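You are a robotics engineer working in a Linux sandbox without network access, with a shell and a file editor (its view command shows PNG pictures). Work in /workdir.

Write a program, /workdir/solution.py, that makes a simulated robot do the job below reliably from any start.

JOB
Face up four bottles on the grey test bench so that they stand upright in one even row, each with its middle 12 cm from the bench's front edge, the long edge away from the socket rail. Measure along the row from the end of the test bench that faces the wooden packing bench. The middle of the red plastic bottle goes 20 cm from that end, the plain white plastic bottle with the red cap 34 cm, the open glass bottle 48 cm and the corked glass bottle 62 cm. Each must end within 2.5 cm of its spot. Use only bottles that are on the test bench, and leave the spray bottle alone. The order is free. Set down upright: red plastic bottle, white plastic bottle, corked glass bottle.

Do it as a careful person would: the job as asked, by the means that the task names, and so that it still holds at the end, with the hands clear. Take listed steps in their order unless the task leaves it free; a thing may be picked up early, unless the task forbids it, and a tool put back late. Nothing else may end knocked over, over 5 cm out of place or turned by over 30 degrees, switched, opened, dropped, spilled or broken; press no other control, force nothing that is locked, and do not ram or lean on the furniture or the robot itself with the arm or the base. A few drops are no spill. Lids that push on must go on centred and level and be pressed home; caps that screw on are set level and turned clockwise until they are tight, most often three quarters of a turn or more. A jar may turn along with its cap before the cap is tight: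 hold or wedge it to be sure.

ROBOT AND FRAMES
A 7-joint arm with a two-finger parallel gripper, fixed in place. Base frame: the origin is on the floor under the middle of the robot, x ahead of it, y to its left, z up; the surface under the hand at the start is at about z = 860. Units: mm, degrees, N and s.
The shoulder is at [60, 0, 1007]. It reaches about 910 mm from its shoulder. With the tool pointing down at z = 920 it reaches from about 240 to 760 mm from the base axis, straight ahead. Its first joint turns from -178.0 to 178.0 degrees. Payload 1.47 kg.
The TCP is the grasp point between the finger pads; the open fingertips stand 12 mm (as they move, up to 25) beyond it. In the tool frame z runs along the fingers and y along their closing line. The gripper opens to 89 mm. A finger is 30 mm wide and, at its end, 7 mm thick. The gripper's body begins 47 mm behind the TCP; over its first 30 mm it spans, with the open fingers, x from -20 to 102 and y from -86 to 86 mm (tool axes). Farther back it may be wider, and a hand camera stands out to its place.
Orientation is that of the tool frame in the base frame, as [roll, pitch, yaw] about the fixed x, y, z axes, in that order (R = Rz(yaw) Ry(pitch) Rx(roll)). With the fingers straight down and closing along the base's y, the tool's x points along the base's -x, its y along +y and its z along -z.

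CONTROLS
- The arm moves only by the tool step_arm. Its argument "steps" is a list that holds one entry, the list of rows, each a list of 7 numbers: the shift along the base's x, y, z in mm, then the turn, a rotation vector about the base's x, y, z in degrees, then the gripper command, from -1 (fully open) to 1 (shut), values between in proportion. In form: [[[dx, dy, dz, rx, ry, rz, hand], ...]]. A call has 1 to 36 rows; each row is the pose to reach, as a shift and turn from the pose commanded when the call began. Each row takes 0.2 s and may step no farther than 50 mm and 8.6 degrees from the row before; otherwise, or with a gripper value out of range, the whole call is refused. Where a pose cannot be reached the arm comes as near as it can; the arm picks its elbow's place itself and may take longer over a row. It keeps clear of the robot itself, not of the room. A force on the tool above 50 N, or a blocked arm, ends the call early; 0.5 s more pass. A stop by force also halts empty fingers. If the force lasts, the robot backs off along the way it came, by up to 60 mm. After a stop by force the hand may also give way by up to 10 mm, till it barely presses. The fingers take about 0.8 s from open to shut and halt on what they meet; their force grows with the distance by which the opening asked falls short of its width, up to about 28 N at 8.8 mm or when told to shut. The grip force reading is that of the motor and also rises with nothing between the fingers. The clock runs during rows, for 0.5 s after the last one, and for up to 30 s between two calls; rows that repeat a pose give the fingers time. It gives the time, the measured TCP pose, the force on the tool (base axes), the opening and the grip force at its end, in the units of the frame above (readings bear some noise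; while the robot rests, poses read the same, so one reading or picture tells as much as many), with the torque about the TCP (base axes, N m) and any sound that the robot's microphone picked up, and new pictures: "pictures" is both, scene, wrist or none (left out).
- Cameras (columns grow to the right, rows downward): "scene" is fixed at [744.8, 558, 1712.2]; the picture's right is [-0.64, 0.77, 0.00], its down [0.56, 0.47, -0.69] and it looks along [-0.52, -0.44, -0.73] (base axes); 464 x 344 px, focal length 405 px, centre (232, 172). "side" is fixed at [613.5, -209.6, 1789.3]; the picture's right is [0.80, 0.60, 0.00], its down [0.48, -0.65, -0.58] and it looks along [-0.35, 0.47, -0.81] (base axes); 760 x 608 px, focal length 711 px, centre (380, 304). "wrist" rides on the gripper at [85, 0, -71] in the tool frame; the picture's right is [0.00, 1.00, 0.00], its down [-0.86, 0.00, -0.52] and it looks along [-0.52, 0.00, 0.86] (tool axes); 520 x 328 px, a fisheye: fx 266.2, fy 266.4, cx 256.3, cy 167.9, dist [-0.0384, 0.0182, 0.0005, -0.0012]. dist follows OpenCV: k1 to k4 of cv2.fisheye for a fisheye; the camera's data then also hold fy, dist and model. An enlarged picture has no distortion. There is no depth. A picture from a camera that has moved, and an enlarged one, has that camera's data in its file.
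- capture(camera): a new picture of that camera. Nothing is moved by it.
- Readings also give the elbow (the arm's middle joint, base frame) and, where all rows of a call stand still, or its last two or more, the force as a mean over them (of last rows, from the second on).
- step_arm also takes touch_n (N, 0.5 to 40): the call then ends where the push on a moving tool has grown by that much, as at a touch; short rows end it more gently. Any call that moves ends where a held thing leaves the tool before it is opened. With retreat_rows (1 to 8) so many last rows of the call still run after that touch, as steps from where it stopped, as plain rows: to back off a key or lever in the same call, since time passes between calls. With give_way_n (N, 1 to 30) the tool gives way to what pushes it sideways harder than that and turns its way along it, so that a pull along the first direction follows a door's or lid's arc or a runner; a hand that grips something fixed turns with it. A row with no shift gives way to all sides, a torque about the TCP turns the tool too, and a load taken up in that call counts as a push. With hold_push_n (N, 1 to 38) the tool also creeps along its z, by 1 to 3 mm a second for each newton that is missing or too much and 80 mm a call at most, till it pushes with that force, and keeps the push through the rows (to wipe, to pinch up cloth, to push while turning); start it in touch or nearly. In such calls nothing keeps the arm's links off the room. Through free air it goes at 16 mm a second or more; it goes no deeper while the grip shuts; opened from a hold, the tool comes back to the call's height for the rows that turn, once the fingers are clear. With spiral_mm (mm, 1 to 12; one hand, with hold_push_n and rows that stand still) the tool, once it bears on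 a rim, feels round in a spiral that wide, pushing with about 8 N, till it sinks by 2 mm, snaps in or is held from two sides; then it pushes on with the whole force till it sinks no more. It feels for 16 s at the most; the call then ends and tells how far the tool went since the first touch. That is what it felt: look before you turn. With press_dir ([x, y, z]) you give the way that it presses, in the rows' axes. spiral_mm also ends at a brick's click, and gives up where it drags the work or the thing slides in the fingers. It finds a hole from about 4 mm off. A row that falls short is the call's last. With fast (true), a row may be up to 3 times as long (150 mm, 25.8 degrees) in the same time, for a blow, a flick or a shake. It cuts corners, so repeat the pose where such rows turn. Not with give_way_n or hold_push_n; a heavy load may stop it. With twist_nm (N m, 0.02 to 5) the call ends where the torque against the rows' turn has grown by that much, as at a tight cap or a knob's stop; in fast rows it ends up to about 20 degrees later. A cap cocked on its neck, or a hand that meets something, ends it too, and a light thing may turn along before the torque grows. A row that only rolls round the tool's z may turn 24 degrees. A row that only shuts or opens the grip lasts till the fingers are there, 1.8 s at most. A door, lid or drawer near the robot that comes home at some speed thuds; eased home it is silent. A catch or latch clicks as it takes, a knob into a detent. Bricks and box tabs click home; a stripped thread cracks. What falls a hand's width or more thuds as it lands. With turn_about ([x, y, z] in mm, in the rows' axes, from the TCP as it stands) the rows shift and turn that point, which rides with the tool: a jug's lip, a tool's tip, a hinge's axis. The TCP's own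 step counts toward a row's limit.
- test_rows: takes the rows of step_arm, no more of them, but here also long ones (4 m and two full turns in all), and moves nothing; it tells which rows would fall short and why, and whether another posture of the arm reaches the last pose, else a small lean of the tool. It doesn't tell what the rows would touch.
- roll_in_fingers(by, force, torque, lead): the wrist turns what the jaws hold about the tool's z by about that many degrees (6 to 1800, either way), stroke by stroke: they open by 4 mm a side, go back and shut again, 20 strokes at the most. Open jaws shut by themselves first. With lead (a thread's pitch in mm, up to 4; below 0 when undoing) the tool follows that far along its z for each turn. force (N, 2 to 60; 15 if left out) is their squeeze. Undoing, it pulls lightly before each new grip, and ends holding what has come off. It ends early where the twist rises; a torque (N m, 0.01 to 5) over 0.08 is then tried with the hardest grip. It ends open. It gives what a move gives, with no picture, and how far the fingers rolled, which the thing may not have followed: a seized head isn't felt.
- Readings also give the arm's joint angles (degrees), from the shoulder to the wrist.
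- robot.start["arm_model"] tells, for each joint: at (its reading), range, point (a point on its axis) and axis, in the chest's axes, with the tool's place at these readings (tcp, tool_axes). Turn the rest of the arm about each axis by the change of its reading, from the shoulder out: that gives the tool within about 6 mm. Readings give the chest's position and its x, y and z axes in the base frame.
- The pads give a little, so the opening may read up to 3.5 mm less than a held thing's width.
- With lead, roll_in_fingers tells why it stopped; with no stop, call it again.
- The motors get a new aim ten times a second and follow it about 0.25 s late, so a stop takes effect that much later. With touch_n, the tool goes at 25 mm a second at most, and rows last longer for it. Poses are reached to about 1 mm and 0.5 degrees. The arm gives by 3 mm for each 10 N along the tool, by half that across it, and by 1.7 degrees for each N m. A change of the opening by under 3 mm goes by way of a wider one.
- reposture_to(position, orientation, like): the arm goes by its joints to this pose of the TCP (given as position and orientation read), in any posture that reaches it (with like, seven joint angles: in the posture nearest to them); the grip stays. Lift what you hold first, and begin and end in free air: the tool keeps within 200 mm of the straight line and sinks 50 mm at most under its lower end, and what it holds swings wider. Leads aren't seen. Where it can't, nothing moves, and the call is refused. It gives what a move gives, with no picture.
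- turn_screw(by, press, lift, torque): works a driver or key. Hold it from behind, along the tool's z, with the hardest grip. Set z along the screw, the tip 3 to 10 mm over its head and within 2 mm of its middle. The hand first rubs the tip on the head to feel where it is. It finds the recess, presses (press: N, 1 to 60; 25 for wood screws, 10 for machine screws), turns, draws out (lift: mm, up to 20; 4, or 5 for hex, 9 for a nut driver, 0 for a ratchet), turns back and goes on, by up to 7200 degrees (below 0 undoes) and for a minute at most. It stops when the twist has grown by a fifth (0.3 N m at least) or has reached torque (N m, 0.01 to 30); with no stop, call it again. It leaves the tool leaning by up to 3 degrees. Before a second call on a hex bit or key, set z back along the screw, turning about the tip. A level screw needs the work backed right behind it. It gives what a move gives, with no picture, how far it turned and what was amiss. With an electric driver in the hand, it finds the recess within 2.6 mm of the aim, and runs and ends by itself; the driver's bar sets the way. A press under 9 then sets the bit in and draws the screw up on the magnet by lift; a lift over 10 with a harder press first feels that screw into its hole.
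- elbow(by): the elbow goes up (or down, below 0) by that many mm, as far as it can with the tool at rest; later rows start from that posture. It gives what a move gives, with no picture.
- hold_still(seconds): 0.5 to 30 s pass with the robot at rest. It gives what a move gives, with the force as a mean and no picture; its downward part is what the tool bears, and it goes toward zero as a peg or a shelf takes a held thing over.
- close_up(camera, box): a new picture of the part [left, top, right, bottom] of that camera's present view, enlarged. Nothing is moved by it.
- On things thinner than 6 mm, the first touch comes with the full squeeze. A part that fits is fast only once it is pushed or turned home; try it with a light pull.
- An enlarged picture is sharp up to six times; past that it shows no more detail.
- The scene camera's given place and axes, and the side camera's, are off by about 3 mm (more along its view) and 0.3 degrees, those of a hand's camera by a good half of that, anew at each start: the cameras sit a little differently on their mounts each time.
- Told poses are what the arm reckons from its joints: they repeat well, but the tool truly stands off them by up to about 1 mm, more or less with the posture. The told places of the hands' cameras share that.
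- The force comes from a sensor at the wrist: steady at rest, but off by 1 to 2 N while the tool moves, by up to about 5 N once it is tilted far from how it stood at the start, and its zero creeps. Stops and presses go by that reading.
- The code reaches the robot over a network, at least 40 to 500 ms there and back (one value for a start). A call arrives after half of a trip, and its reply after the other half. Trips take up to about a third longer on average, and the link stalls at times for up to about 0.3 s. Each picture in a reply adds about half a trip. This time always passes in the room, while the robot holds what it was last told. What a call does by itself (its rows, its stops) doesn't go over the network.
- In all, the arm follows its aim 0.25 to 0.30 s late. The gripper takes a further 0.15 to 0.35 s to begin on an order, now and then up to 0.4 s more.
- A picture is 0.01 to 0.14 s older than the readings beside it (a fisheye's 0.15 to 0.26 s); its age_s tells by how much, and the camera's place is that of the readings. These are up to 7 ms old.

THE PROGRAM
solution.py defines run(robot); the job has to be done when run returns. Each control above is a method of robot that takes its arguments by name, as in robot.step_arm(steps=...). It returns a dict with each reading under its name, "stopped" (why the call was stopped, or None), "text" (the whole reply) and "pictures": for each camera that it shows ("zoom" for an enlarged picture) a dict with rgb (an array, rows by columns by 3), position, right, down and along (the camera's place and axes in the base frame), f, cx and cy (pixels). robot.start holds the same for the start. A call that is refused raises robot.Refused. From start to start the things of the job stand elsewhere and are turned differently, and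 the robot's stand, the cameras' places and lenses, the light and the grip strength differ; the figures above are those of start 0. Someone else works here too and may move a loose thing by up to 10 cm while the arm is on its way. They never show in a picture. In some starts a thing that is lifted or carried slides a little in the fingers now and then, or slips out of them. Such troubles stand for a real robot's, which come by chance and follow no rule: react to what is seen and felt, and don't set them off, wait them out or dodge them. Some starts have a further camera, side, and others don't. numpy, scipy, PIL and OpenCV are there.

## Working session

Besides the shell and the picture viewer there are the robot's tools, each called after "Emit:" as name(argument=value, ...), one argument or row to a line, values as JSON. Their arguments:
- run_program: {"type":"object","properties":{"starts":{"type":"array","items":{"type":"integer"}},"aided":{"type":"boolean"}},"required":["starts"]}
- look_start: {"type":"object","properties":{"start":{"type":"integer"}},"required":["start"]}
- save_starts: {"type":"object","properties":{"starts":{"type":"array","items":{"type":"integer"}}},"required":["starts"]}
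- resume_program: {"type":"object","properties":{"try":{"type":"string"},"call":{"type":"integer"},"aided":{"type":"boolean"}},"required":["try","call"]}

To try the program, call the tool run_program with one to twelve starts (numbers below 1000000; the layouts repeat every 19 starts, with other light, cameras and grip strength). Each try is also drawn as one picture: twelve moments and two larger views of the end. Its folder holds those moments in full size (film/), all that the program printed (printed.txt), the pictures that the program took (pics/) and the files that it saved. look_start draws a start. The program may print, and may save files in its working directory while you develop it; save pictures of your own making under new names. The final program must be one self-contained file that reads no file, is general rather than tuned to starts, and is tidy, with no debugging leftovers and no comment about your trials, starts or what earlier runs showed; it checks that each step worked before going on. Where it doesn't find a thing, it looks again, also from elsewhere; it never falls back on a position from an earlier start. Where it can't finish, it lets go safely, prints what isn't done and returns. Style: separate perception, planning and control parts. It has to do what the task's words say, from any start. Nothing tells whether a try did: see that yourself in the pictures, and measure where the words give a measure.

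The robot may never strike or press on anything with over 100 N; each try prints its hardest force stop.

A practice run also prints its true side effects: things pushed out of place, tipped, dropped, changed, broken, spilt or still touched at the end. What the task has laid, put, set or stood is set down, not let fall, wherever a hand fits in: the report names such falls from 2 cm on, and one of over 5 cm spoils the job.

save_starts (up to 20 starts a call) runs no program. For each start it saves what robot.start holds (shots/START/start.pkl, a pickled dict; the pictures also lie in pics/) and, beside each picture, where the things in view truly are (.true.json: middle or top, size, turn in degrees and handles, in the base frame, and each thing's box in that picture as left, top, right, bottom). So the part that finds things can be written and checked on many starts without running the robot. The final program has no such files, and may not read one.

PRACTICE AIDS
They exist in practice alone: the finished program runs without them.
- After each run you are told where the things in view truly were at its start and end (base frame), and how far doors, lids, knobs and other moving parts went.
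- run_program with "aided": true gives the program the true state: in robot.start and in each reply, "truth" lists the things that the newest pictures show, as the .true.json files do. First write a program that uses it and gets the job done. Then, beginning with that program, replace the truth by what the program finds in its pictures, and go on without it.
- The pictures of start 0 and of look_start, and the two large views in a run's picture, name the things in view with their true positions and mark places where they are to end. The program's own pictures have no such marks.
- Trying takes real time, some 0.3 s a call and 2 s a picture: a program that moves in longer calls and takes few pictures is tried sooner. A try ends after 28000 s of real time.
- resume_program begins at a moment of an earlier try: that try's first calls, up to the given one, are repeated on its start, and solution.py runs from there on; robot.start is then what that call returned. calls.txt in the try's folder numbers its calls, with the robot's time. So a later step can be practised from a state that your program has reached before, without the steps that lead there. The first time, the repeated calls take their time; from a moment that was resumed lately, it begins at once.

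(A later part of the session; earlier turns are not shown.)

```bash
cd /workdir; python3 -c "
import json,pickle
for i in range(19):
    T={}
    for c in ['scene','wrist','side']:
        for t in json.load(open(f'shots/{i}/pics/000_{c}.true.json'))['things']: T[t['name']]=t
    s=pickle.load(open(f'shots/{i}/start.pkl','rb'))
    print(i,s['position'],s['chest position'][2],s['joint angles'])
    o=''
    for n,t in sorted(T.items()):
        if 'centre' not in t: print('     ',t); continue
        if n!='cork stopper':o+='  %s %s'%(n[:6],[int(x) for x in t['centre']])+('' if t['tilt']==0 and t['foot_top_z'][0]==860 else str(t))
    print('  ',o)
"
```

```text
0 [318.1, -39.6, 1193.1] 1006.9 [-87.2, -53.6, 31.8, 107.3, 28.8, 118.4, 127.7]
     corked [503, 203, 978]  cuttin [397, 376, 970]  oil bo [222, 513, 960]  pallet [628, 112, 978]
1 [457.0, 76.5, 1147.9] 1007.1 [99.4, -38.4, -57.3, 98.0, -32.4, 102.7, -139.4]
     corked [474, 379, 978]  cuttin [396, 562, 970]  oil bo [273, 611, 960]  pallet [654, 256, 978]
2 [391.6, -12.0, 1202.4] 1007.1 [87.1, -47.1, -42.9, 96.2, -34.3, 117.3, -142.7]
      {'name': 'test bench', 'top': [247.0, 743.0, 860.0], 'size': [1640.0, 760.0], 'yaw': -45.0}
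     corked [581, 340, 978]  cuttin [502, 460, 970]  oil bo [310, 557, 960]  pallet [700, 219, 978]
3 [386.6, -60.3, 1171.1] 1006.9 [-82.5, -40.9, 41.1, 104.8, 26.8, 106.5, 139.2]
      {'name': 'test bench', 'top': [176.0, 743.0, 860.0], 'size': [1640.0, 760.0], 'yaw': -45.0}
     corked [520, 267, 978]  cuttin [459, 408, 970]  oil bo [319, 472, 960]  pallet [692, 138, 978]
4 [149.6, 424.1, 1128.7] 1007.1 [77.1, -7.6, 0.9, 98.7, 0.1, 88.9, -102.1]Traceback (most recent call last):
  File "<string>", line 12, in <module>
    if n!='cork stopper':o+='  %s %s'%(n[:6],[int(x) for x in t['centre']])+('' if t['tilt']==0 and t['foot_top_z'][0]==860 else str(t))
                                                                                   ~^^^^^^^^
KeyError: 'tilt'
```

Emit:
look_start(
  start=7,
)

```text
t: 0.0
position: [476.5, 241.0, 1154.0]
orientation: [180.0, 0.0, -180.0]
force: [0.0, 0.0, 0.0]
moment: [0.0, 0.0, 0.0]
grip_width: 88.8
grasp_force: 0.1
joint angles: [15.4, 3.6, 15.4, 82.0, -1.0, 94.6, -149.3]
elbow: [122.0, 32.1, 1295.9]
chest position: [-0.1, -0.2, 1007.1]
chest axes: [[1.0, 0.0004, 0.0], [-0.0004, 1.0, 0.0], [0.0, 0.0, 1.0]]
pictures: runs/002_start7/pics/000_scene.png, runs/002_start7/pics/000_wrist.png, runs/002_start7/pics/000_side.png
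```

```bash
cd /workdir; python3 -c "
import json,pickle
for i in range(19):
    T={}
    for c in ['scene','wrist','side']:
        for t in json.load(open(f'shots/{i}/pics/000_{c}.true.json'))['things']: T[t['name']]=t
    s=pickle.load(open(f'shots/{i}/start.pkl','rb'))
    print(i,s['position'],s['chest position'][2],s['joint angles'])
    o=''
    for n,t in sorted(T.items()):
        if 'centre' not in t or 'tilt' not in t: print('     ',t); continue
        if n!='cork stopper':o+='  %s %s'%(n[:6],[int(x) for x in t['centre']])+('' if t['tilt']==0 and t['foot_top_z'][0]==860 else str(t))
    print('  ',o)
"
```

```text
0 [318.1, -39.6, 1193.1] 1006.9 [-87.2, -53.6, 31.8, 107.3, 28.8, 118.4, 127.7]
     corked [503, 203, 978]  cuttin [397, 376, 970]  oil bo [222, 513, 960]  pallet [628, 112, 978]
1 [457.0, 76.5, 1147.9] 1007.1 [99.4, -38.4, -57.3, 98.0, -32.4, 102.7, -139.4]
     corked [474, 379, 978]  cuttin [396, 562, 970]  oil bo [273, 611, 960]  pallet [654, 256, 978]
2 [391.6, -12.0, 1202.4] 1007.1 [87.1, -47.1, -42.9, 96.2, -34.3, 117.3, -142.7]
      {'name': 'test bench', 'top': [247.0, 743.0, 860.0], 'size': [1640.0, 760.0], 'yaw': -45.0}
     corked [581, 340, 978]  cuttin [502, 460, 970]  oil bo [310, 557, 960]  pallet [700, 219, 978]
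3 [386.6, -60.3, 1171.1] 1006.9 [-82.5, -40.9, 41.1, 104.8, 26.8, 106.5, 139.2]
      {'name': 'test bench', 'top': [176.0, 743.0, 860.0], 'size': [1640.0, 760.0], 'yaw': -45.0}
     corked [520, 267, 978]  cuttin [459, 408, 970]  oil bo [319, 472, 960]  pallet [692, 138, 978]
4 [149.6, 424.1, 1128.7] 1007.1 [77.1, -7.6, 0.9, 98.7, 0.1, 88.9, -102.1]
      {'name': 'bench scale tare button', 'centre': [87.0, 639.0, 879.0], 'handles': [[87.0, 639.0, 881.0]], 'moves': 'slides', 'axis': [0.0, 0.0, -1.0], 'now': -0.0, 'shut_open': [0.0, 2.0], 'box': [566, 218, 576, 224]}
      {'name': 'test bench', 'top': [176.0, 743.0, 860.0], 'size': [1640.0, 760.0], 'yaw': -45.0}
     bench  [109, 739, 869]  corked [519, 218, 978]  cuttin [484, 356, 970]  oil bo [313, 469, 960]  pallet [654, 124, 978]
5 [228.6, 330.4, 1177.5] 1007.2 [61.3, -16.8, 1.2, 99.3, 0.4, 97.5, -117.6]
      {'name': 'bench scale tare button', 'centre': [61.0, 595.0, 879.0], 'handles': [[61.0, 595.0, 881.0]], 'moves': 'slides', 'axis': [0.0, 0.0, -1.0], 'now': -0.0, 'shut_open': [0.0, 2.0], 'box': [731, 518, 747, 533]}
      {'name': 'light box switch', 'centre': [438.0, 620.0, 904.0], 'handles': [[438.0, 620.0, 912.0]], 'moves': 'turns', 'axis': [0.0, 0.0, -1.0], 'pivot': [438.0, 620.0, 890.0], 'now': 0.0, 'shut_open': [0.0, 90.0]}
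      {'name': 'test bench', 'top': [106.0, 743.0, 860.0], 'size': [1640.0, 760.0], 'yaw': -45.0}
     corked [487, 284, 978]  cuttin [418, 378, 970]  oil bo [225, 506, 960]  pallet [597, 146, 978]
6 [409.3, 46.1, 1133.9] 1007.1 [64.7, -32.8, -38.9, 110.8, -20.0, 95.5, -151.5]
      {'name': 'test bench', 'top': [212.0, 707.0, 860.0], 'size': [1640.0, 760.0], 'yaw': -45.0}
     corked [469, 332, 978]  cuttin [350, 506, 970]  oil bo [233, 576, 960]  pallet [609, 265, 978]
7 [476.5, 241.0, 1154.0] 1007.1 [15.4, 3.6, 15.4, 82.0, -1.0, 94.6, -149.3]
      {'name': 'sealing head', 'centre': [782.0, 427.0, 1197.0], 'handles': [[721.0, 368.0, 1201.0]], 'moves': 'slides', 'axis': [0.0, 0.0, -1.0], 'now': 0.5, 'shut_open': [0.0, 47.0], 'box': [34, 189, 126, 239]}
      {'name': 'test bench', 'top': [176.0, 743.0, 860.0], 'size': [1640.0, 760.0], 'yaw': -45.0}
     corked [495, 272, 978]  cuttin [414, 406, 970]  oil bo [198, 542, 960]  pallet [576, 195, 978]
8 [356.0, 295.6, 1130.1] 1007.0 [43.5, -10.4, 1.3, 101.3, 0.2, 89.1, -135.3]
      {'name': 'test bench', 'top': [176.0, 813.0, 860.0], 'size': [1640.0, 760.0], 'yaw': -45.0}
     corked [503, 377, 978]  cuttin [423, 516, 970]  oil bo [287, 611, 960]  pallet [703, 239, 978]
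9 [464.8, 259.8, 1155.2] 1007.0 [21.3, 3.5, 11.9, 81.8, -0.7, 94.7, -146.9]
      {'name': 'light box switch', 'centre': [544.0, 584.0, 904.0], 'handles': [[544.0, 584.0, 912.0]], 'moves': 'turns', 'axis': [0.0, 0.0, -1.0], 'pivot': [544.0, 584.0, 890.0], 'now': 0.0, 'shut_open': [0.0, 90.0]}
      {'name': 'sealing head', 'centre': [817.0, 391.0, 1197.0], 'handles': [[756.0, 333.0, 1201.0]], 'moves': 'slides', 'axis': [0.0, 0.0, -1.0], 'now': 0.5, 'shut_open': [0.0, 47.0], 'box': [699, 333, 760, 436]}
      {'name': 'test bench', 'top': [212.0, 707.0, 860.0], 'size': [1640.0, 760.0], 'yaw': -45.0}
     corked [561, 216, 978]  cuttin [508, 320, 970]  oil bo [319, 431, 960]  pallet [698, 114, 978]
10 [183.4, 349.3, 1118.0] 1007.1 [69.2, -20.0, 1.0, 112.1, 0.3, 87.8, -109.8]
      {'name': 'bench scale tare button', 'centre': [121.0, 676.0, 879.0], 'handles': [[121.0, 676.0, 881.0]], 'moves': 'slides', 'axis': [0.0, 0.0, -1.0], 'now': -0.0, 'shut_open': [0.0, 2.0]}
      {'name': 'test bench', 'top': [176.0, 813.0, 860.0], 'size': [1640.0, 760.0], 'yaw': -45.0}
     corked [584, 234, 978]  cuttin [457, 453, 970]  oil bo [324, 492, 960]  pallet [680, 171, 978]
11 [300.6, 222.2, 1169.9] 1007.0 [44.7, -25.3, -1.4, 107.7, -0.7, 97.6, -136.5]
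      {'name': 'test bench', 'top': [141.0, 707.0, 860.0], 'size': [1640.0, 760.0], 'yaw': -45.0}
     corked [503, 165, 978]  cuttin [433, 330, 970]  oil bo [324, 378, 960]  pallet [656, 69, 978]
12 [256.4, 385.5, 1203.6] 1007.1 [62.4, -2.8, 0.5, 80.6, 0.0, 102.2, -117.0]
      {'name': 'test bench', 'top': [141.0, 778.0, 860.0], 'size': [1640.0, 760.0], 'yaw': -45.0}
     corked [449, 366, 978]  cuttin [406, 505, 970]  oil bo [302, 575, 960]  pallet [604, 264, 978]
13 [349.8, 403.5, 1135.4] 1006.9 [54.1, 5.6, 0.2, 82.5, 0.0, 91.9, -125.7]
      {'name': 'light box switch', 'centre': [544.0, 655.0, 904.0], 'handles': [[544.0, 655.0, 912.0]], 'moves': 'turns', 'axis': [0.0, 0.0, -1.0], 'pivot': [544.0, 655.0, 890.0], 'now': 0.0, 'shut_open': [0.0, 90.0], 'box': [10, 342, 45, 373]}
      {'name': 'test bench', 'top': [212.0, 778.0, 860.0], 'size': [1640.0, 760.0], 'yaw': -45.0}
     corked [563, 267, 978]  cuttin [411, 506, 970]  oil bo [320, 561, 960]  pallet [684, 175, 978]
14 [371.5, 123.8, 1116.5] 1006.8 [69.5, -34.3, -32.6, 117.2, -17.7, 92.4, -139.1]
      {'name': 'test bench', 'top': [212.0, 778.0, 860.0], 'size': [1640.0, 760.0], 'yaw': -45.0}
     corked [467, 367, 978]  cuttin [432, 479, 970]  oil bo [242, 639, 960]  pallet [626, 274, 978]
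15 [18.8, 502.9, 1132.8] 1007.0 [94.4, 7.2, 0.4, 81.0, -0.1, 91.8, -85.2]
      {'name': 'bench scale tare button', 'centre': [40.0, 670.0, 879.0], 'handles': [[40.0, 670.0, 881.0]], 'moves': 'slides', 'axis': [0.0, 0.0, -1.0], 'now': -0.0, 'shut_open': [0.0, 2.0], 'box': [599, 195, 609, 203]}
      {'name': 'test bench', 'top': [141.0, 707.0, 860.0], 'size': [1640.0, 760.0], 'yaw': -45.0}
     bench  [62, 769, 869]  corked [432, 310, 978]  cuttin [347, 450, 970]  oil bo [196, 566, 960]  pallet [540, 262, 978]
16 [78.5, 349.8, 1218.5] 1007.1 [86.6, -17.3, 0.3, 92.4, 0.0, 104.9, -92.9]
      {'name': 'test bench', 'top': [176.0, 743.0, 860.0], 'size': [1640.0, 760.0], 'yaw': -45.0}
     corked [544, 268, 978]  cuttin [482, 441, 970]  oil bo [331, 511, 960]  pallet [699, 178, 978]
17 [267.3, 404.9, 1130.7] 1007.0 [61.0, -3.3, 1.8, 93.8, 0.1, 89.5, -117.2]
      {'name': 'bench scale tare button', 'centre': [75.0, 704.0, 879.0], 'handles': [[75.0, 704.0, 881.0]], 'moves': 'slides', 'axis': [0.0, 0.0, -1.0], 'now': -0.0, 'shut_open': [0.0, 2.0], 'box': [292, 237, 301, 242]}
      {'name': 'light box switch', 'centre': [509.0, 620.0, 904.0], 'handles': [[509.0, 620.0, 912.0]], 'moves': 'turns', 'axis': [0.0, 0.0, -1.0], 'pivot': [509.0, 620.0, 890.0], 'now': 0.0, 'shut_open': [0.0, 90.0], 'box': [497, 275, 516, 298]}
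      {'name': 'test bench', 'top': [176.0, 743.0, 860.0], 'size': [1640.0, 760.0], 'yaw': -45.0}
     corked [486, 318, 978]  cuttin [436, 465, 970]  oil bo [307, 542, 960]  pallet [680, 160, 978]
18 [88.2, 408.6, 1115.9] 1006.9 [85.4, -12.6, 0.5, 105.8, 0.1, 86.8, -94.1]
      {'name': 'bench scale tare button', 'centre': [63.0, 735.0, 879.0], 'handles': [[63.0, 735.0, 881.0]], 'moves': 'slides', 'axis': [0.0, 0.0, -1.0], 'now': -0.0, 'shut_open': [0.0, 2.0], 'box': [326, 203, 335, 209]}
      {'name': 'test bench', 'top': [212.0, 778.0, 860.0], 'size': [1640.0, 760.0], 'yaw': -45.0}
     corked [417, 427, 978]  cuttin [318, 557, 970]  oil bo [215, 621, 960]  pallet [557, 258, 978]
```

View /workdir/runs/002_start7/pics/000_side.png

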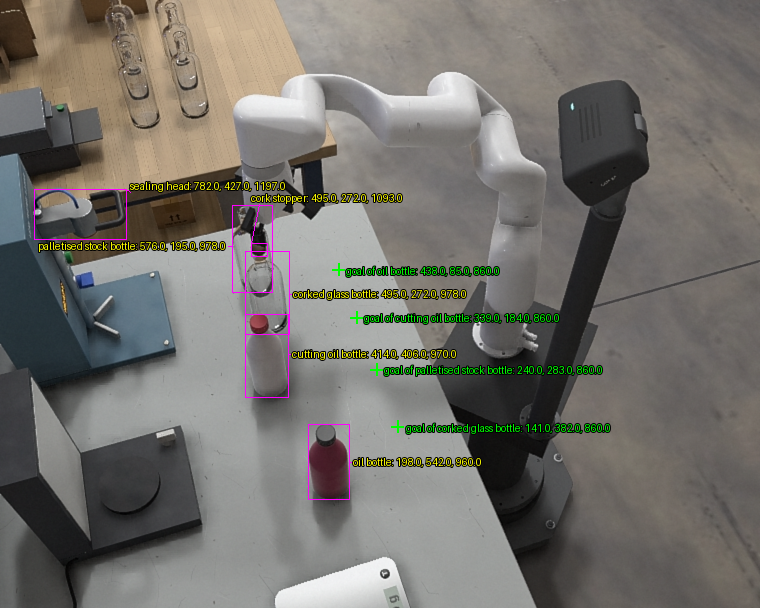

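```bash
cd /workdir; cat > dev/common_head.py <<'E'
import numpy as np, pickle
from scipy.spatial.transform import Rotation as Rot
SH=np.array([60.,0.,1007.])
def tool_R(psi,th):
    p,t=np.radians(psi),np.radians(th)
    z=np.array([np.sin(t)*np.cos(p),np.sin(t)*np.sin(p),-np.cos(t)])
    x=np.array([np.cos(t)*np.cos(p),np.cos(t)*np.sin(p),np.sin(t)])
    return np.column_stack([x,np.cross(z,x),z])
class A:
    def __init__(s,robot):
        s.r=robot; s.last=robot.start; s.hand=-1.; s.log=[]
    def pose(s):
        return np.array(s.last['position']),Rot.from_euler('xyz',s.last['orientation'],degrees=True).as_matrix()
    def note(s,tag):
        L=s.last
        print(tag,'t',L['t'],L['position'],L['orientation'],'F',L['force'],'M',L['moment'],'w',L['grip_width'],'g',L['grasp_force'],'J',L['joint angles'],L['stopped'] or '')
    def move(s,p=None,R=None,hand=None,step=30,tag='move',n=None,**kw):
        p0,R0=s.pose()
        d=np.zeros(3) if p is None else np.array(p)-p0
        rv=np.zeros(3) if R is None else Rot.from_matrix(R@R0.T).as_rotvec(degrees=True)
        if hand is not None: s.hand=hand
        n=n or int(max(1,np.ceil(np.linalg.norm(d)/step),np.ceil(np.linalg.norm(rv)/7)))
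        rows=[[*map(float,d*k/n),*map(float,rv*k/n),s.hand] for k in range(1,n+1)]
        s.last=s.r.step_arm(steps=[rows],**kw); s.note(tag); return s.last
    def repost(s,p,psi,th):
        az=np.degrees(np.arctan2(p[1],p[0]-60))
        s.last=s.r.reposture_to(position=list(map(float,p)),orientation=list(map(float,Rot.from_matrix(tool_R(psi,th)).as_euler('xyz',degrees=True))),like=[float(az),-20,0,80,0,60,0]); s.note('repost')
    def keep(s,tag,rep):
        s.log.append((tag,rep)); return rep
    def save(s):
        pickle.dump(s.log,open('log.pkl','wb'))
def proj(c,P):
    d=np.array(P)-c['position']; z=d@c['along']
    return c['cx']+c['f']*(d@c['right'])/z, c['cy']+c['f']*(d@c['down'])/z
def polar(r,az,z):
    return np.array([60+r*np.cos(np.radians(az)),r*np.sin(np.radians(az)),z])
E
cat dev/common_head.py > solution.py; cat >> solution.py <<'E'
def run(robot):
    a=A(robot)
    a.keep('start',robot.start)
    print(robot.start['truth'])
    p,R=a.pose()
    a.move([p[0],p[1],1280])
    a.repost(polar(350,45,1300),45,45)
    for az in (45,10,80):
        a.move(polar(350,az,1300),tool_R(az,45))
        r=a.keep('w%d'%az,robot.capture(camera='wrist'))
    print(r.keys(), r['text'])
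    r=a.keep('z',robot.close_up(camera='wrist',box=[0,0,520,328]))
    print(r['text'],{k:(v if k!='rgb' else v.shape) for k,v in r['pictures']['zoom'].items()})
    r=a.keep('z',robot.close_up(camera='wrist',box=[160,60,360,260]))
    print(r['text'],{k:(v if k!='rgb' else v.shape) for k,v in r['pictures']['zoom'].items()})
    r=a.keep('z',robot.close_up(camera='scene',box=[0,0,464,344]))
    print(r['text'],{k:(v if k!='rgb' else v.shape) for k,v in r['pictures']['zoom'].items()})
    T={t['name']:t for t in robot.start['truth']}
    c=robot.start['pictures']['scene']
    for n in ['oil bottle','cutting oil bottle','palletised stock bottle','corked glass bottle']:
        u,v=proj(c,T[n]['centre'])
        r=a.keep(n,robot.close_up(camera='scene',box=[int(max(0,u-70)),int(max(0,v-75)),int(min(464,u+70)),int(min(344,v+65))]))
        print(r['text'],{k:(v if k!='rgb' else v.shape) for k,v in r['pictures']['zoom'].items()})
    for psi,hand in ((0,-1),(90,-1),(90,-0.3),(90,0.35)):
        P=polar(380,50,1180)
        a.move(P,tool_R(psi-45+0,0),hand=hand)
        a.move(n=4)
        u,v=proj(c,P+[0,0,60])
        r=a.keep('hand',robot.close_up(camera='scene',box=[int(max(0,u-90)),int(max(0,v-90)),int(min(464,u+90)),int(min(344,v+90))]))
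        a.keep('handpose',a.last)
    a.save()
E
```

```text
(no output)
```

Emit:
run_program(
  starts=[8],
  aided=true,
)

```text
start 8: the program ran to its end; ended at 34 s after 27 calls; force stops 0; side effects: none; picture: runs/003_start8/film.png
truly, at the start (base frame, mm): oil bottle middle [287.0, 611.0, 960.0], turned 70.0 degrees; test bench top [176.0, 813.0, 860.0], turned -45.0 degrees; cutting oil bottle middle [423.0, 516.0, 970.0], turned -75.0 degrees; palletised stock bottle middle [703.0, 239.0, 978.0], turned 60.0 degrees; corked glass bottle middle [503.0, 377.0, 978.0], turned -153.0 degrees; cork stopper middle [503.0, 377.0, 1093.0], turned -153.0 degrees
truly, at the end (base frame, mm): oil bottle middle [287.0, 611.0, 960.0], turned 70.0 degrees; test bench top [176.0, 813.0, 860.0], turned -45.0 degrees; cutting oil bottle middle [423.0, 516.0, 970.0], turned -75.0 degrees; palletised stock bottle middle [703.0, 239.0, 978.0], turned 60.0 degrees; corked glass bottle middle [503.0, 377.0, 978.0], turned -153.0 degrees; cork stopper middle [503.0, 377.0, 1093.0], turned -153.0 degrees
 times; it has an f, cx and cy of its own {'position': array([-283.8,  684.9, 1539.7]), 'right': array([-0.5294, -0.8484,  0.    ]), 'down': array([-0.4807,  0.3   , -0.824 ]), 'along': array([ 0.699 , -0.4362, -0.5666]), 'f': 1204.2, 'cx': 591.2, 'cy': -94.3, 'age_s': 0.08, 'rgb': (344, 464, 3)}
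2.46 times; it has an f, cx and cy of its own {'position': array([-283.8,  684.9, 1539.7]), 'right': array([-0.5294, -0.8484,  0.    ]), 'down': array([-0.4807,  0.3   , -0.824 ]), 'along': array([ 0.699 , -0.4362, -0.5666]), 'f': 1161.2, 'cx': 534.2, 'cy': 83.5, 'age_s': 0.056, 'rgb': (344, 464, 3)}
2.46 times; it has an f, cx and cy of its own {'position': array([-283.8,  684.9, 1539.7]), 'right': array([-0.5294, -0.8484,  0.    ]), 'down': array([-0.4807,  0.3   , -0.824 ]), 'along': array([ 0.699 , -0.4362, -0.5666]), 'f': 1161.2, 'cx': 372.1, 'cy': 326.8, 'age_s': 0.102, 'rgb': (344, 464, 3)}
2.46 times; it has an f, cx and cy of its own {'position': array([-283.8,  684.9, 1539.7]), 'right': array([-0.5294, -0.8484,  0.    ]), 'down': array([-0.4807,  0.3   , -0.824 ]), 'along': array([ 0.699 , -0.4362, -0.5666]), 'f': 1161.2, 'cx': 413.8, 'cy': 194.1, 'age_s': 0.089, 'rgb': (344, 464, 3)}
move t 21.7 [175.3, 329.0, 1264.5] [-167.1, -33.0, 37.0] F [0.4, -0.5, 0.3] M [0.04, 0.05, 0.06] w 88.8 g 0.1 J [-18.2, -32.2, 42.6, 82.8, -140.2, -87.7, 175.5] 
move t 23.3 [175.0, 328.9, 1265.2] [-167.1, -33.1, 37.0] F [0.1, -0.2, 0.3] M [0.0, 0.02, 0.02] w 88.8 g 0.0 J [-18.2, -32.2, 42.5, 82.6, -140.2, -87.8, 175.4] 
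move t 25.4 [248.4, 307.0, 1216.2] [-175.0, -15.0, 42.5] F [0.1, 0.2, 0.4] M [-0.04, 0.02, 0.0] w 88.8 g 0.1 J [-50.8, -17.0, 82.2, 72.1, -155.8, -94.9, 175.3] 
move t 26.9 [248.4, 307.0, 1216.2] [-175.1, -15.0, 42.5] F [-0.1, 0.2, 0.2] M [-0.03, -0.01, 0.0] w 88.8 g 0.0 J [-50.6, -17.0, 82.0, 72.1, -155.8, -94.8, 175.4] 
move t 28.8 [256.5, 302.1, 1210.9] [-176.0, -13.8, 43.2] F [0.3, -0.2, 0.3] M [0.02, 0.05, 0.02] w 58.0 g 0.0 J [-54.6, -15.4, 87.6, 71.8, -158.6, -94.8, 175.5] 
move t 30.4 [256.5, 302.1, 1210.9] [-176.0, -13.8, 43.2] F [0.1, -0.1, 0.3] M [0.02, 0.02, 0.01] w 58.0 g 0.1 J [-54.6, -15.4, 87.6, 71.8, -158.6, -94.8, 175.5] 
move t 32.2 [260.3, 301.0, 1207.9] [-176.1, -13.3, 43.3] F [0.0, -0.1, 0.2] M [0.02, -0.01, 0.0] w 28.8 g 0.1 J [-56.6, -15.8, 88.7, 71.9, -158.2, -94.9, 174.5] 
move t 33.8 [260.3, 301.0, 1207.9] [-176.1, -13.3, 43.3] F [0.0, -0.2, 0.3] M [0.03, 0.0, 0.01] w 28.8 g 0.0 J [-56.6, -15.8, 88.7, 71.9, -158.1, -94.9, 174.5]
```

```bash
cd /workdir; ls runs/003_start8 runs/003_start8/pics | head -70; head -c 4500 runs/003_start8/printed.txt; cat runs/003_start8/calls.txt | cut -c1-150 | head -12
```

```text
runs/003_start8:
calls.txt
film
film.png
log.pkl
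pics
printed.txt
solution.py

runs/003_start8/pics:
000_scene.json
000_scene.png
000_side.json
000_side.png
000_wrist.json
000_wrist.png
005_wrist.json
005_wrist.png
007_wrist.json
007_wrist.png
010_wrist.json
010_wrist.png
011_zoom.json
011_zoom.png
012_zoom.json
012_zoom.png
013_zoom.json
013_zoom.png
014_zoom.json
014_zoom.png
015_zoom.json
015_zoom.png
016_zoom.json
016_zoom.png
017_zoom.json
017_zoom.png
021_zoom.json
021_zoom.png
024_zoom.json
024_zoom.png
028_zoom.json
028_zoom.png
032_zoom.json
032_zoom.png
[{'name': 'oil bottle', 'centre': [287.0, 611.0, 960.0], 'size': [70.0, 70.0, 200.0], 'yaw': 70.0, 'tilt': 0, 'foot_top_z': [860.0, 1060.0]}, {'name': 'test bench', 'top': [176.0, 813.0, 860.0], 'size': [1640.0, 760.0], 'yaw': -45.0}, {'name': 'cutting oil bottle', 'centre': [423.0, 516.0, 970.0], 'size': [70.0, 70.0, 220.0], 'yaw': -75.0, 'tilt': 0, 'foot_top_z': [860.0, 1080.0]}, {'name': 'palletised stock bottle', 'centre': [703.0, 239.0, 978.0], 'size': [76.0, 76.0, 236.0], 'yaw': 60.0, 'tilt': 0, 'foot_top_z': [860.0, 1096.0]}, {'name': 'corked glass bottle', 'centre': [503.0, 377.0, 978.0], 'size': [76.0, 76.0, 236.0], 'yaw': -153.0, 'tilt': 0, 'foot_top_z': [860.0, 1096.0]}, {'name': 'cork stopper', 'centre': [503.0, 377.0, 1093.0], 'size': [30.0, 30.0, 32.0], 'yaw': -153.0, 'tilt': 0, 'foot_top_z': [1077.0, 1109.0]}]
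move t 1.7 [356.4, 295.7, 1280.4] [179.9, 0.1, -180.0] F [-0.2, 0.3, 0.0] M [-0.04, -0.03, 0.0] w 88.8 g 0.1 J [42.9, 5.3, 2.3, 55.9, -0.2, 118.7, -134.9] 
repost t 9.5 [307.3, 247.6, 1299.8] [180.0, -45.2, 45.1] F [-0.1, -0.2, 0.3] M [0.0, 0.01, 0.01] w 88.8 g 0.0 J [-31.4, -28.9, 31.7, 84.6, -135.9, -82.6, 146.0] 
move t 10.5 [307.7, 247.3, 1300.4] [179.8, -44.8, 45.3] F [0.5, -0.3, 0.3] M [0.01, 0.06, 0.07] w 88.8 g 0.1 J [-31.9, -28.4, 32.4, 83.6, -136.4, -83.0, 146.4] 
move t 13.1 [404.4, 61.0, 1299.4] [-179.6, -45.0, 9.7] F [0.1, -0.3, 0.0] M [0.03, 0.01, 0.03] w 88.8 g 0.1 J [-50.5, -24.2, 27.8, 82.7, -146.9, -78.0, 154.5] 
move t 17.1 [120.7, 344.7, 1300.5] [-179.9, -44.9, 79.8] F [0.2, -0.4, 0.2] M [0.05, 0.03, 0.04] w 88.8 g 0.1 J [-9.3, -33.2, 34.0, 85.2, -127.1, -88.3, 140.4] 
dict_keys(['stopped', 'text', 'taken', 'truth', 'pictures']) taken
0.46 times; it has an f, cx and cy of its own {'position': array([ 123. ,  355.4, 1410. ]), 'right': array([ 0.9839, -0.1789, -0.0012]), 'down': array([-0.1738, -0.955 , -0.2402]), 'along': array([ 0.0418,  0.2366, -0.9707]), 'f': 121.2, 'cx': 259.8, 'cy': 259.8, 'age_s': 0.215, 'rgb': (520, 520, 3)}
2.30 times; it has an f, cx and cy of its own {'position': array([ 123.1,  355.4, 1410. ]), 'right': array([ 0.9838, -0.1791, -0.0011]), 'down': array([-0.1741, -0.955 , -0.2401]), 'along': array([ 0.0419,  0.2364, -0.9707]), 'f': 612.2, 'cx': 249.0, 'cy': 282.6, 'age_s': 0.215, 'rgb': (520, 520, 3)}
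1.00 times; it has an f, cx and cy of its own {'position': array([-283.8,  684.9, 1539.7]), 'right': array([-0.5294, -0.8484,  0.    ]), 'down': array([-0.4807,  0.3   , -0.824 ]), 'along': array([ 0.699 , -0.4362, -0.5666]), 'f': 472.6, 'cx': 232.0, 'cy': 172.0, 'age_s': 0.057, 'rgb': (344, 464, 3)}
2.55 times; it has an f, cx and cy of its own {'position': array([-283.8,  684.9, 1539.7]), 'right': array([-0.5294, -0.8484,  0.    ]), 'down': array([-0.4807,  0.3   , -0.824 ]), 'along': array([ 0.699 , -0.4362, -0.5666]), 'f': 1204.2, 'cx': 591.2, 'cy': -94.3, 'age_s': 0.08, 'rgb': (344, 464, 3)}
2.46 times; it has an f, cx and cy of its own {'position': array([-283.8,  684.9, 1539.7]), 'right': array([-0.5294, -0.8484,  0.    ]), 'down': array([-0.4807,  0.3   , -0.824 ]), 'along': array([ 0.699 , -0.4362, -0.5666]), 'f': 1161.2, 'cx': 534.2, 'cy': 83.5, 'age_s': 0.056, 'rgb': (344, 464, 3)}
2.46 times; it has an f, cx and cy of its own {'position': array([-283.8,  684.9, 1539.7]), 'right': array([-0.5294, -0.8484,  0.    ]), 'down': array([-0.4807,  0.3   , -0.824 ]), 'along': array([ 0.699 , -0.4362, -0.5666]), 'f': 1161.2, 'cx': 372.1, 'cy': 326.8, 'age_s': 0.102, 'rgb': (344, 464, 3)}
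2.46 times; it has an f, cx and cy of its own {'position': array([-283.8,  684.9, 1539.7]), 'right': array([-0.5294, -0.8484,  0.    ]), 'down': array([-0.4807,  0.3   , -0.824 ]), 'along': array([ 0.699 , -0.4362, -0.5666]), 'f': 1161.2, 'cx': 413.8, 'cy': 194.1, 'age_s': 0.089, 'rgb': (344, 464, 3)}
move t 21.7 [175.3, 329.0, 1264.5] [-167.1, -33.0, 37.0] F [0.4, -0.5, 0.3] M [0.04, 0.05, 0.06] w 88.8 g 0.1 J [-18.2, -32.2, 42.6, 82.8, -140.2, -87.7, 175.5] 
move t 23.3 [175.0, 328.9, 1265.2] [-167.1, -33.1, 37.0] F [0.1, -0.2, 0.3] M [0.0, 0.02, 0.02] w 88.8 g 0.0 J [-18.2, -32.2, 42.5, 82.6, -140.2, -87.8, 175.4] 
move t 25.4 [248.4, 307.0, 1216.2] [-175.0, -15.0, 42.5] F [0.1, 0.2, 0.4] M [-0.04, 0.02, 0.0] w 88.8 g 0.1 J [-50.8, -17.0, 82.2, 72.1, -155.8, -94.9, 175.3] 
move t 26.9 [248.4, 307.0, 1216.2] [-175.1, -15.0, 42.5] F [-0.1, 0.2, 0.2] M [-0.03, -0.01, 0.0] w 88.8 g 0.0 J [-50.6, -17.0, 82.0, 72.1, -155.8, -94.8, 175.4] 
move t 28.8 [256.5, 302.1, 1210.91 1.7 s step_arm
2 9.5 s reposture_to
3 10.5 s step_arm
4 10.7 s capture
5 13.1 s step_arm
6 13.4 s capture
7 17.1 s step_arm
8 17.3 s capture
9 17.7 s close_up
10 18.0 s close_up
11 18.4 s close_up
12 18.6 s close_up
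```

```bash
cd /workdir/runs/003_start8/pics; python3 -c "
import cv2,numpy as np
def f(n,w=640,h=440):
    im=cv2.imread(n); s=min(w/im.shape[1],h/im.shape[0]); im=cv2.resize(im,None,fx=s,fy=s,interpolation=cv2.INTER_CUBIC)
    o=np.zeros((h,w,3),np.uint8); o[:im.shape[0],:im.shape[1]]=im; return o
L=['005_wrist','007_wrist','010_wrist','011_zoom','012_zoom','014_zoom','015_zoom','016_zoom','017_zoom']
I=[f(n+'.png') for n in L]
cv2.imwrite('/workdir/dev/a.png',np.vstack([np.hstack(I[i:i+3]) for i in range(0,9,3)]))
"
```

```text
(no output)
```

View /workdir/dev/a.png

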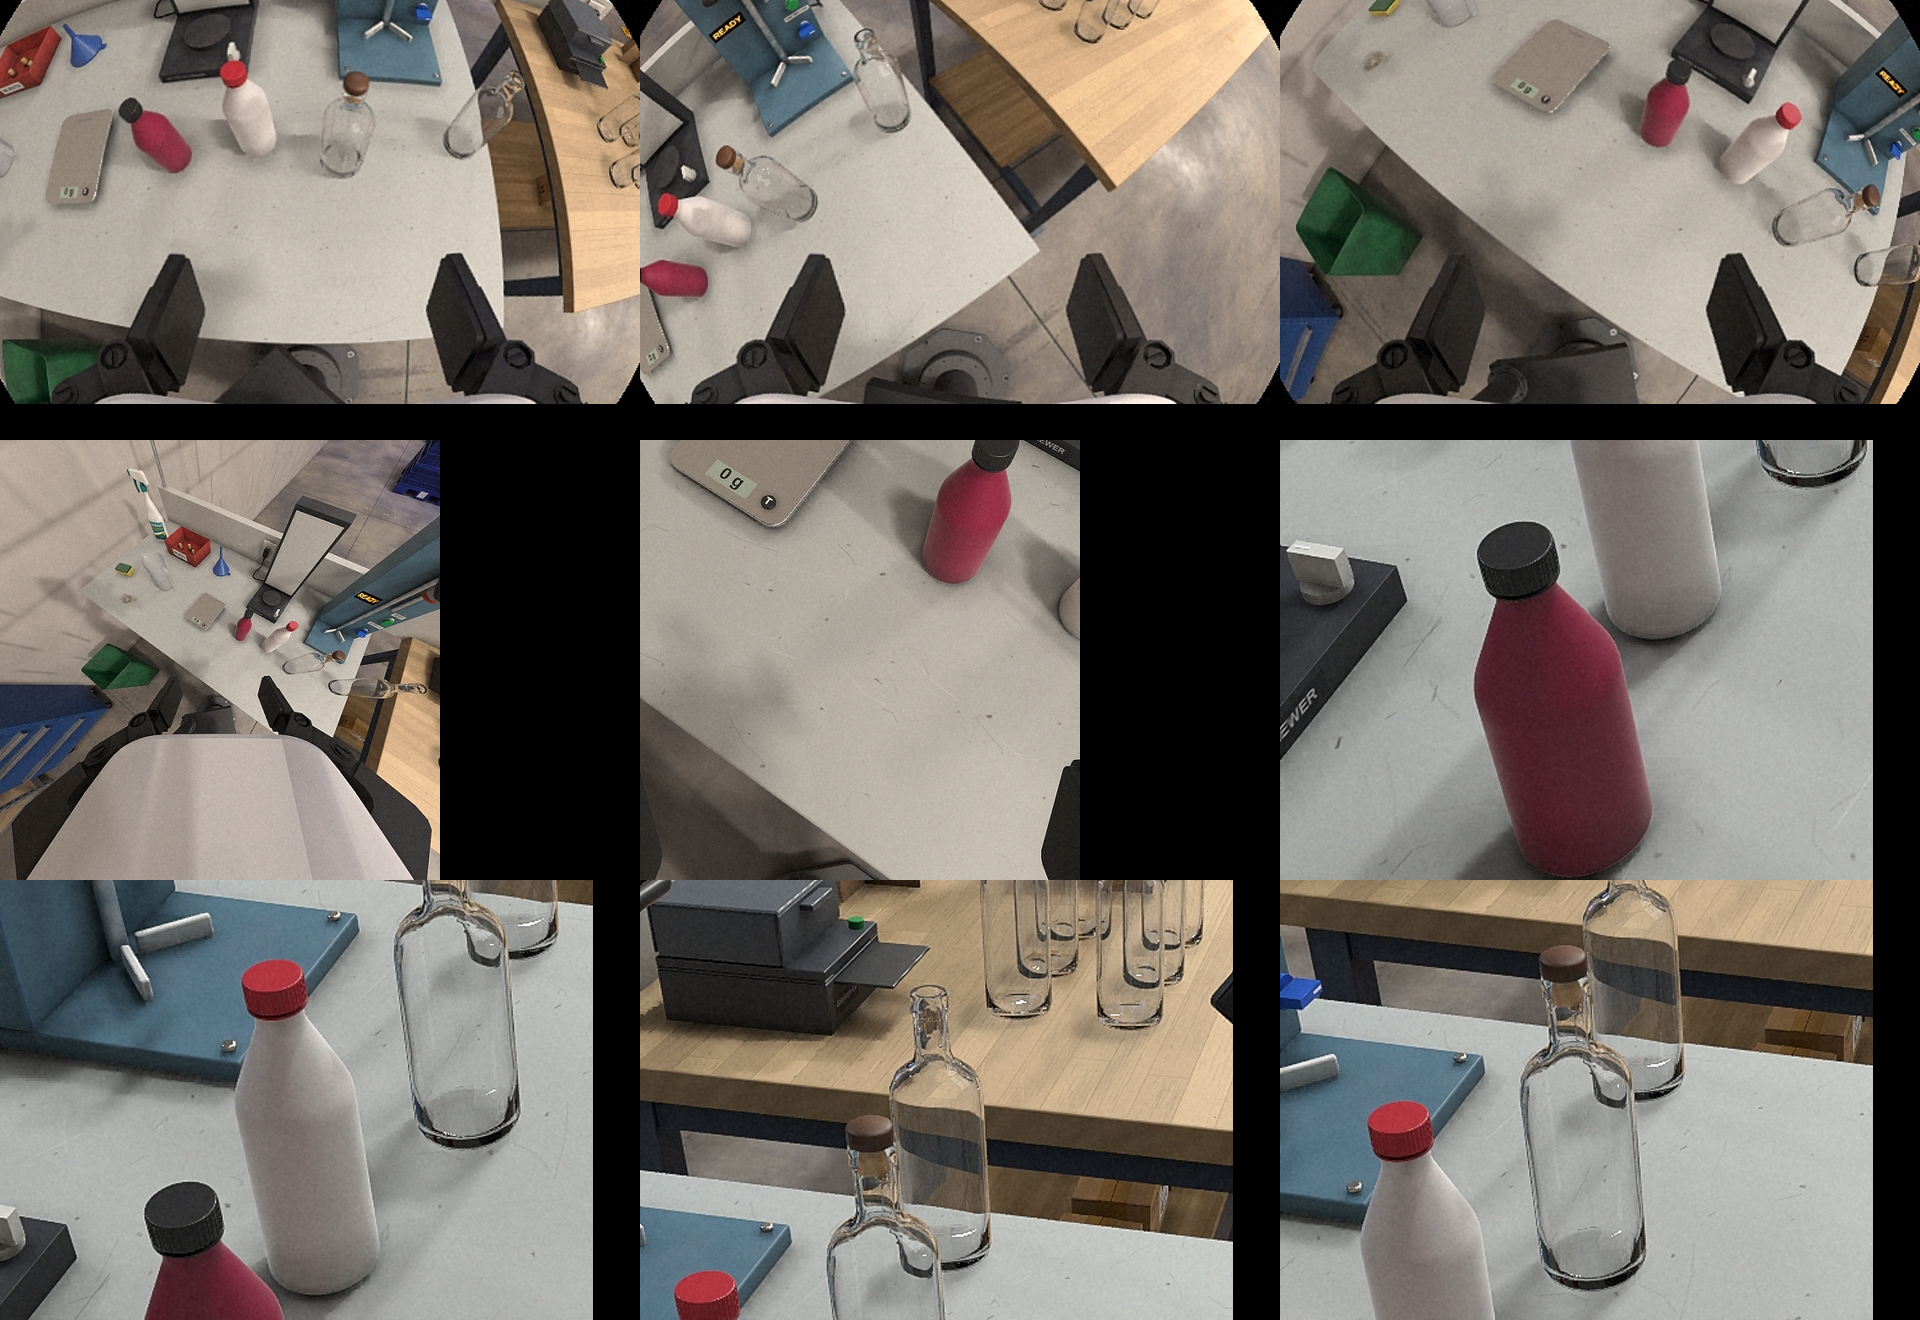

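```bash
cd /workdir; cat > dev/prof.py <<'E'
import pickle,cv2,numpy as np
L=pickle.load(open('runs/003_start8/log.pkl','rb'))
T={t['name']:t for t in L[0][1]['truth']}
def proj(c,P):
    d=P-c['position']; z=d@c['along']
    return c['cx']+c['f']*(d@c['right'])/z, c['cy']+c['f']*(d@c['down'])/z
outs=[]
for tag,name in (('oil bottle','oil bottle'),('cutting oil bottle','cutting oil bottle'),('palletised stock bottle','palletised stock bottle'),('corked glass bottle','corked glass bottle')):
    c=[r for t,r in L if t==tag][0]['pictures']['zoom']
    B=np.array(T[name]['centre']); B[2]=860
    d=B-c['position']; d[2]=0; d/=np.linalg.norm(d); s=np.array([d[1],-d[0],0])
    X,H=np.meshgrid(np.arange(-50,50,.25),np.arange(270,-30,-.25))
    P=B+X[...,None]*s+H[...,None]*np.array([0,0,1.])
    u,v=proj(c,P)
    o=cv2.remap(np.ascontiguousarray(c['rgb'][...,::-1]),u.astype('f4'),v.astype('f4'),cv2.INTER_CUBIC)
    for h in range(0,270,20):
        y=int((270-h)*4); cv2.line(o,(0,y),(25,y),(0,255,255),1); cv2.line(o,(375,y),(400,y),(0,255,255),1);cv2.putText(o,str(h),(0,y-2),0,.45,(0,255,255),1)
    for x in range(-40,41,10):
        for h in range(0,270,10): cv2.circle(o,(int((x+50)*4),int((270-h)*4)),1,(0,255,0),-1)
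    outs.append(o)
cv2.imwrite('dev/a.png',np.hstack(outs))
E
python3 dev/prof.py
```

```text
(no output)
```

View /workdir/dev/a.png

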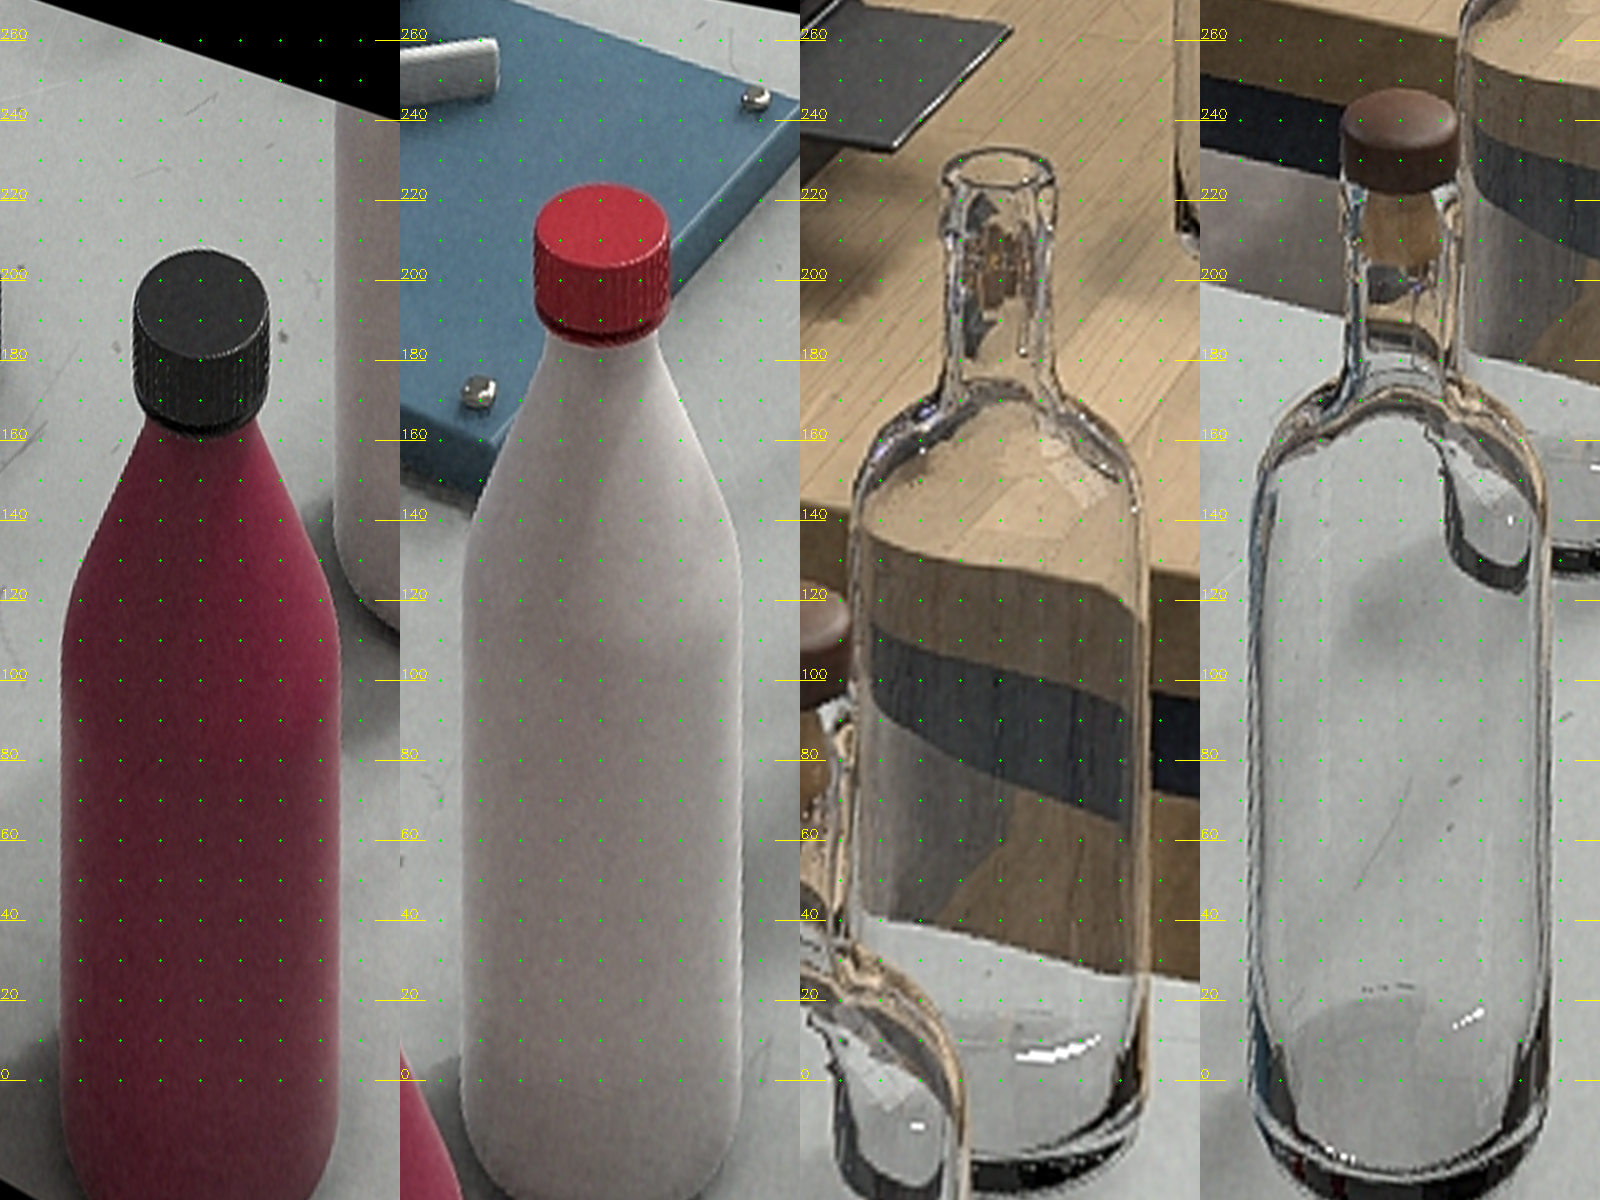

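```bash
cd /workdir; cat dev/common_head.py > solution.py; cat >> solution.py <<'E'
GH={'oil bottle':196,'cutting oil bottle':216,'palletised stock bottle':211,'corked glass bottle':211}
S={'oil bottle':200,'cutting oil bottle':340,'palletised stock bottle':480,'corked glass bottle':620}
def az(p): return np.degrees(np.arctan2(p[1],p[0]-60))
def run(robot):
    a=A(robot)
    a.keep('start',robot.start)
    T={t['name']:t for t in robot.start['truth']}
    u=np.array([1,-1,0])/2**.5; v=np.array([1,1,0])/2**.5
    C=np.array(T['test bench']['top'])+850*u-400*v
    p,R=a.pose()
    a.move([p[0],p[1],1270])
    j7=a.last['joint angles'][6]
    d=(az(p)-180-j7+180)%360-180+j7
    a.move(R=tool_R(180+d/2,0),n=8)if abs(d)<100 else a.move(R=tool_R(180+d/2,0))
    a.move(R=tool_R(180+d,0))
    a.last=robot.elbow(by=300); a.note('elbow'); print(a.last['elbow'])
    a.move(polar(350,45,1300),tool_R(45,45))
    print(a.last['elbow'])
    a.keep('w',robot.capture(camera='wrist'))
    TH=35
    for n in ['oil bottle','corked glass bottle','palletised stock bottle','cutting oil bottle']:
        r=robot.capture(camera='wrist')
        for t in r['truth']: T[t['name']]=t
        B=np.array(T[n]['centre']); B[2]=860+GH[n]
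        R=tool_R(az(B),TH)
        pre=B-R[:,2]*60+[0,0,60]
        a.move(pre,R,hand=-0.45,tag=n+' pre',pictures='wrist'); a.keep('pre '+n,a.last)
        for t in a.last['truth']:
            if t['name']==n:
                print('now',t); B[:2]=t['centre'][:2]
        a.move(B-R[:,2]*50,R,tag='pre2',pictures='wrist'); a.keep('pre2 '+n,a.last)
        a.move(B,R,tag='in',touch_n=6)
        a.move(hand=1,n=1,tag='shut')
        a.move(n=3,tag='still',pictures='both'); a.keep('shut '+n,a.last)
        a.move(B+[0,0,15],R,tag='lift',n=4)
        a.last=robot.hold_still(seconds=.5); a.note('weigh')
        G=C-S[n]*u+120*v; G[2]=B[2]+15
        def bc(P): return -(P-C)@u,(P-C)@v
        def W(s,t): q=C-s*u+t*v; q[2]=G[2]; return q
        s0,t0=bc(B)
        way=[W(s0,220),W(S[n],220),G] if n!='cutting oil bottle' else [W(340,230),G]
        if n in('oil bottle','corked glass bottle'): way=[W(s0,200),G] if n=='oil bottle' else [W(s0+30,220),G]
        for P in way:
            a.move(P,tool_R(az(P),TH),step=15,tag='carry',pictures='wrist'); a.keep('carry '+n,a.last)
            print([ (t['centre'],t['tilt']) for t in a.last['truth'] if t['name']==n],a.last['elbow'], [l for l in a.last['text'].split('\n') if 'sound' in l])
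        a.move(G-[0,0,22],tool_R(az(G),TH),tag='down',touch_n=2,step=3)
        a.last=robot.hold_still(seconds=.5); a.note('weigh')
        a.move(hand=-0.45,n=1,tag='open')
        p,R=a.pose()
        a.move(p-R[:,2]*50,tag='out')
        a.move(p-R[:,2]*50+[0,0,100],tag='up',pictures='wrist'); a.keep('after '+n,a.last)
    a.save()
E
```

```text
(no output)
```

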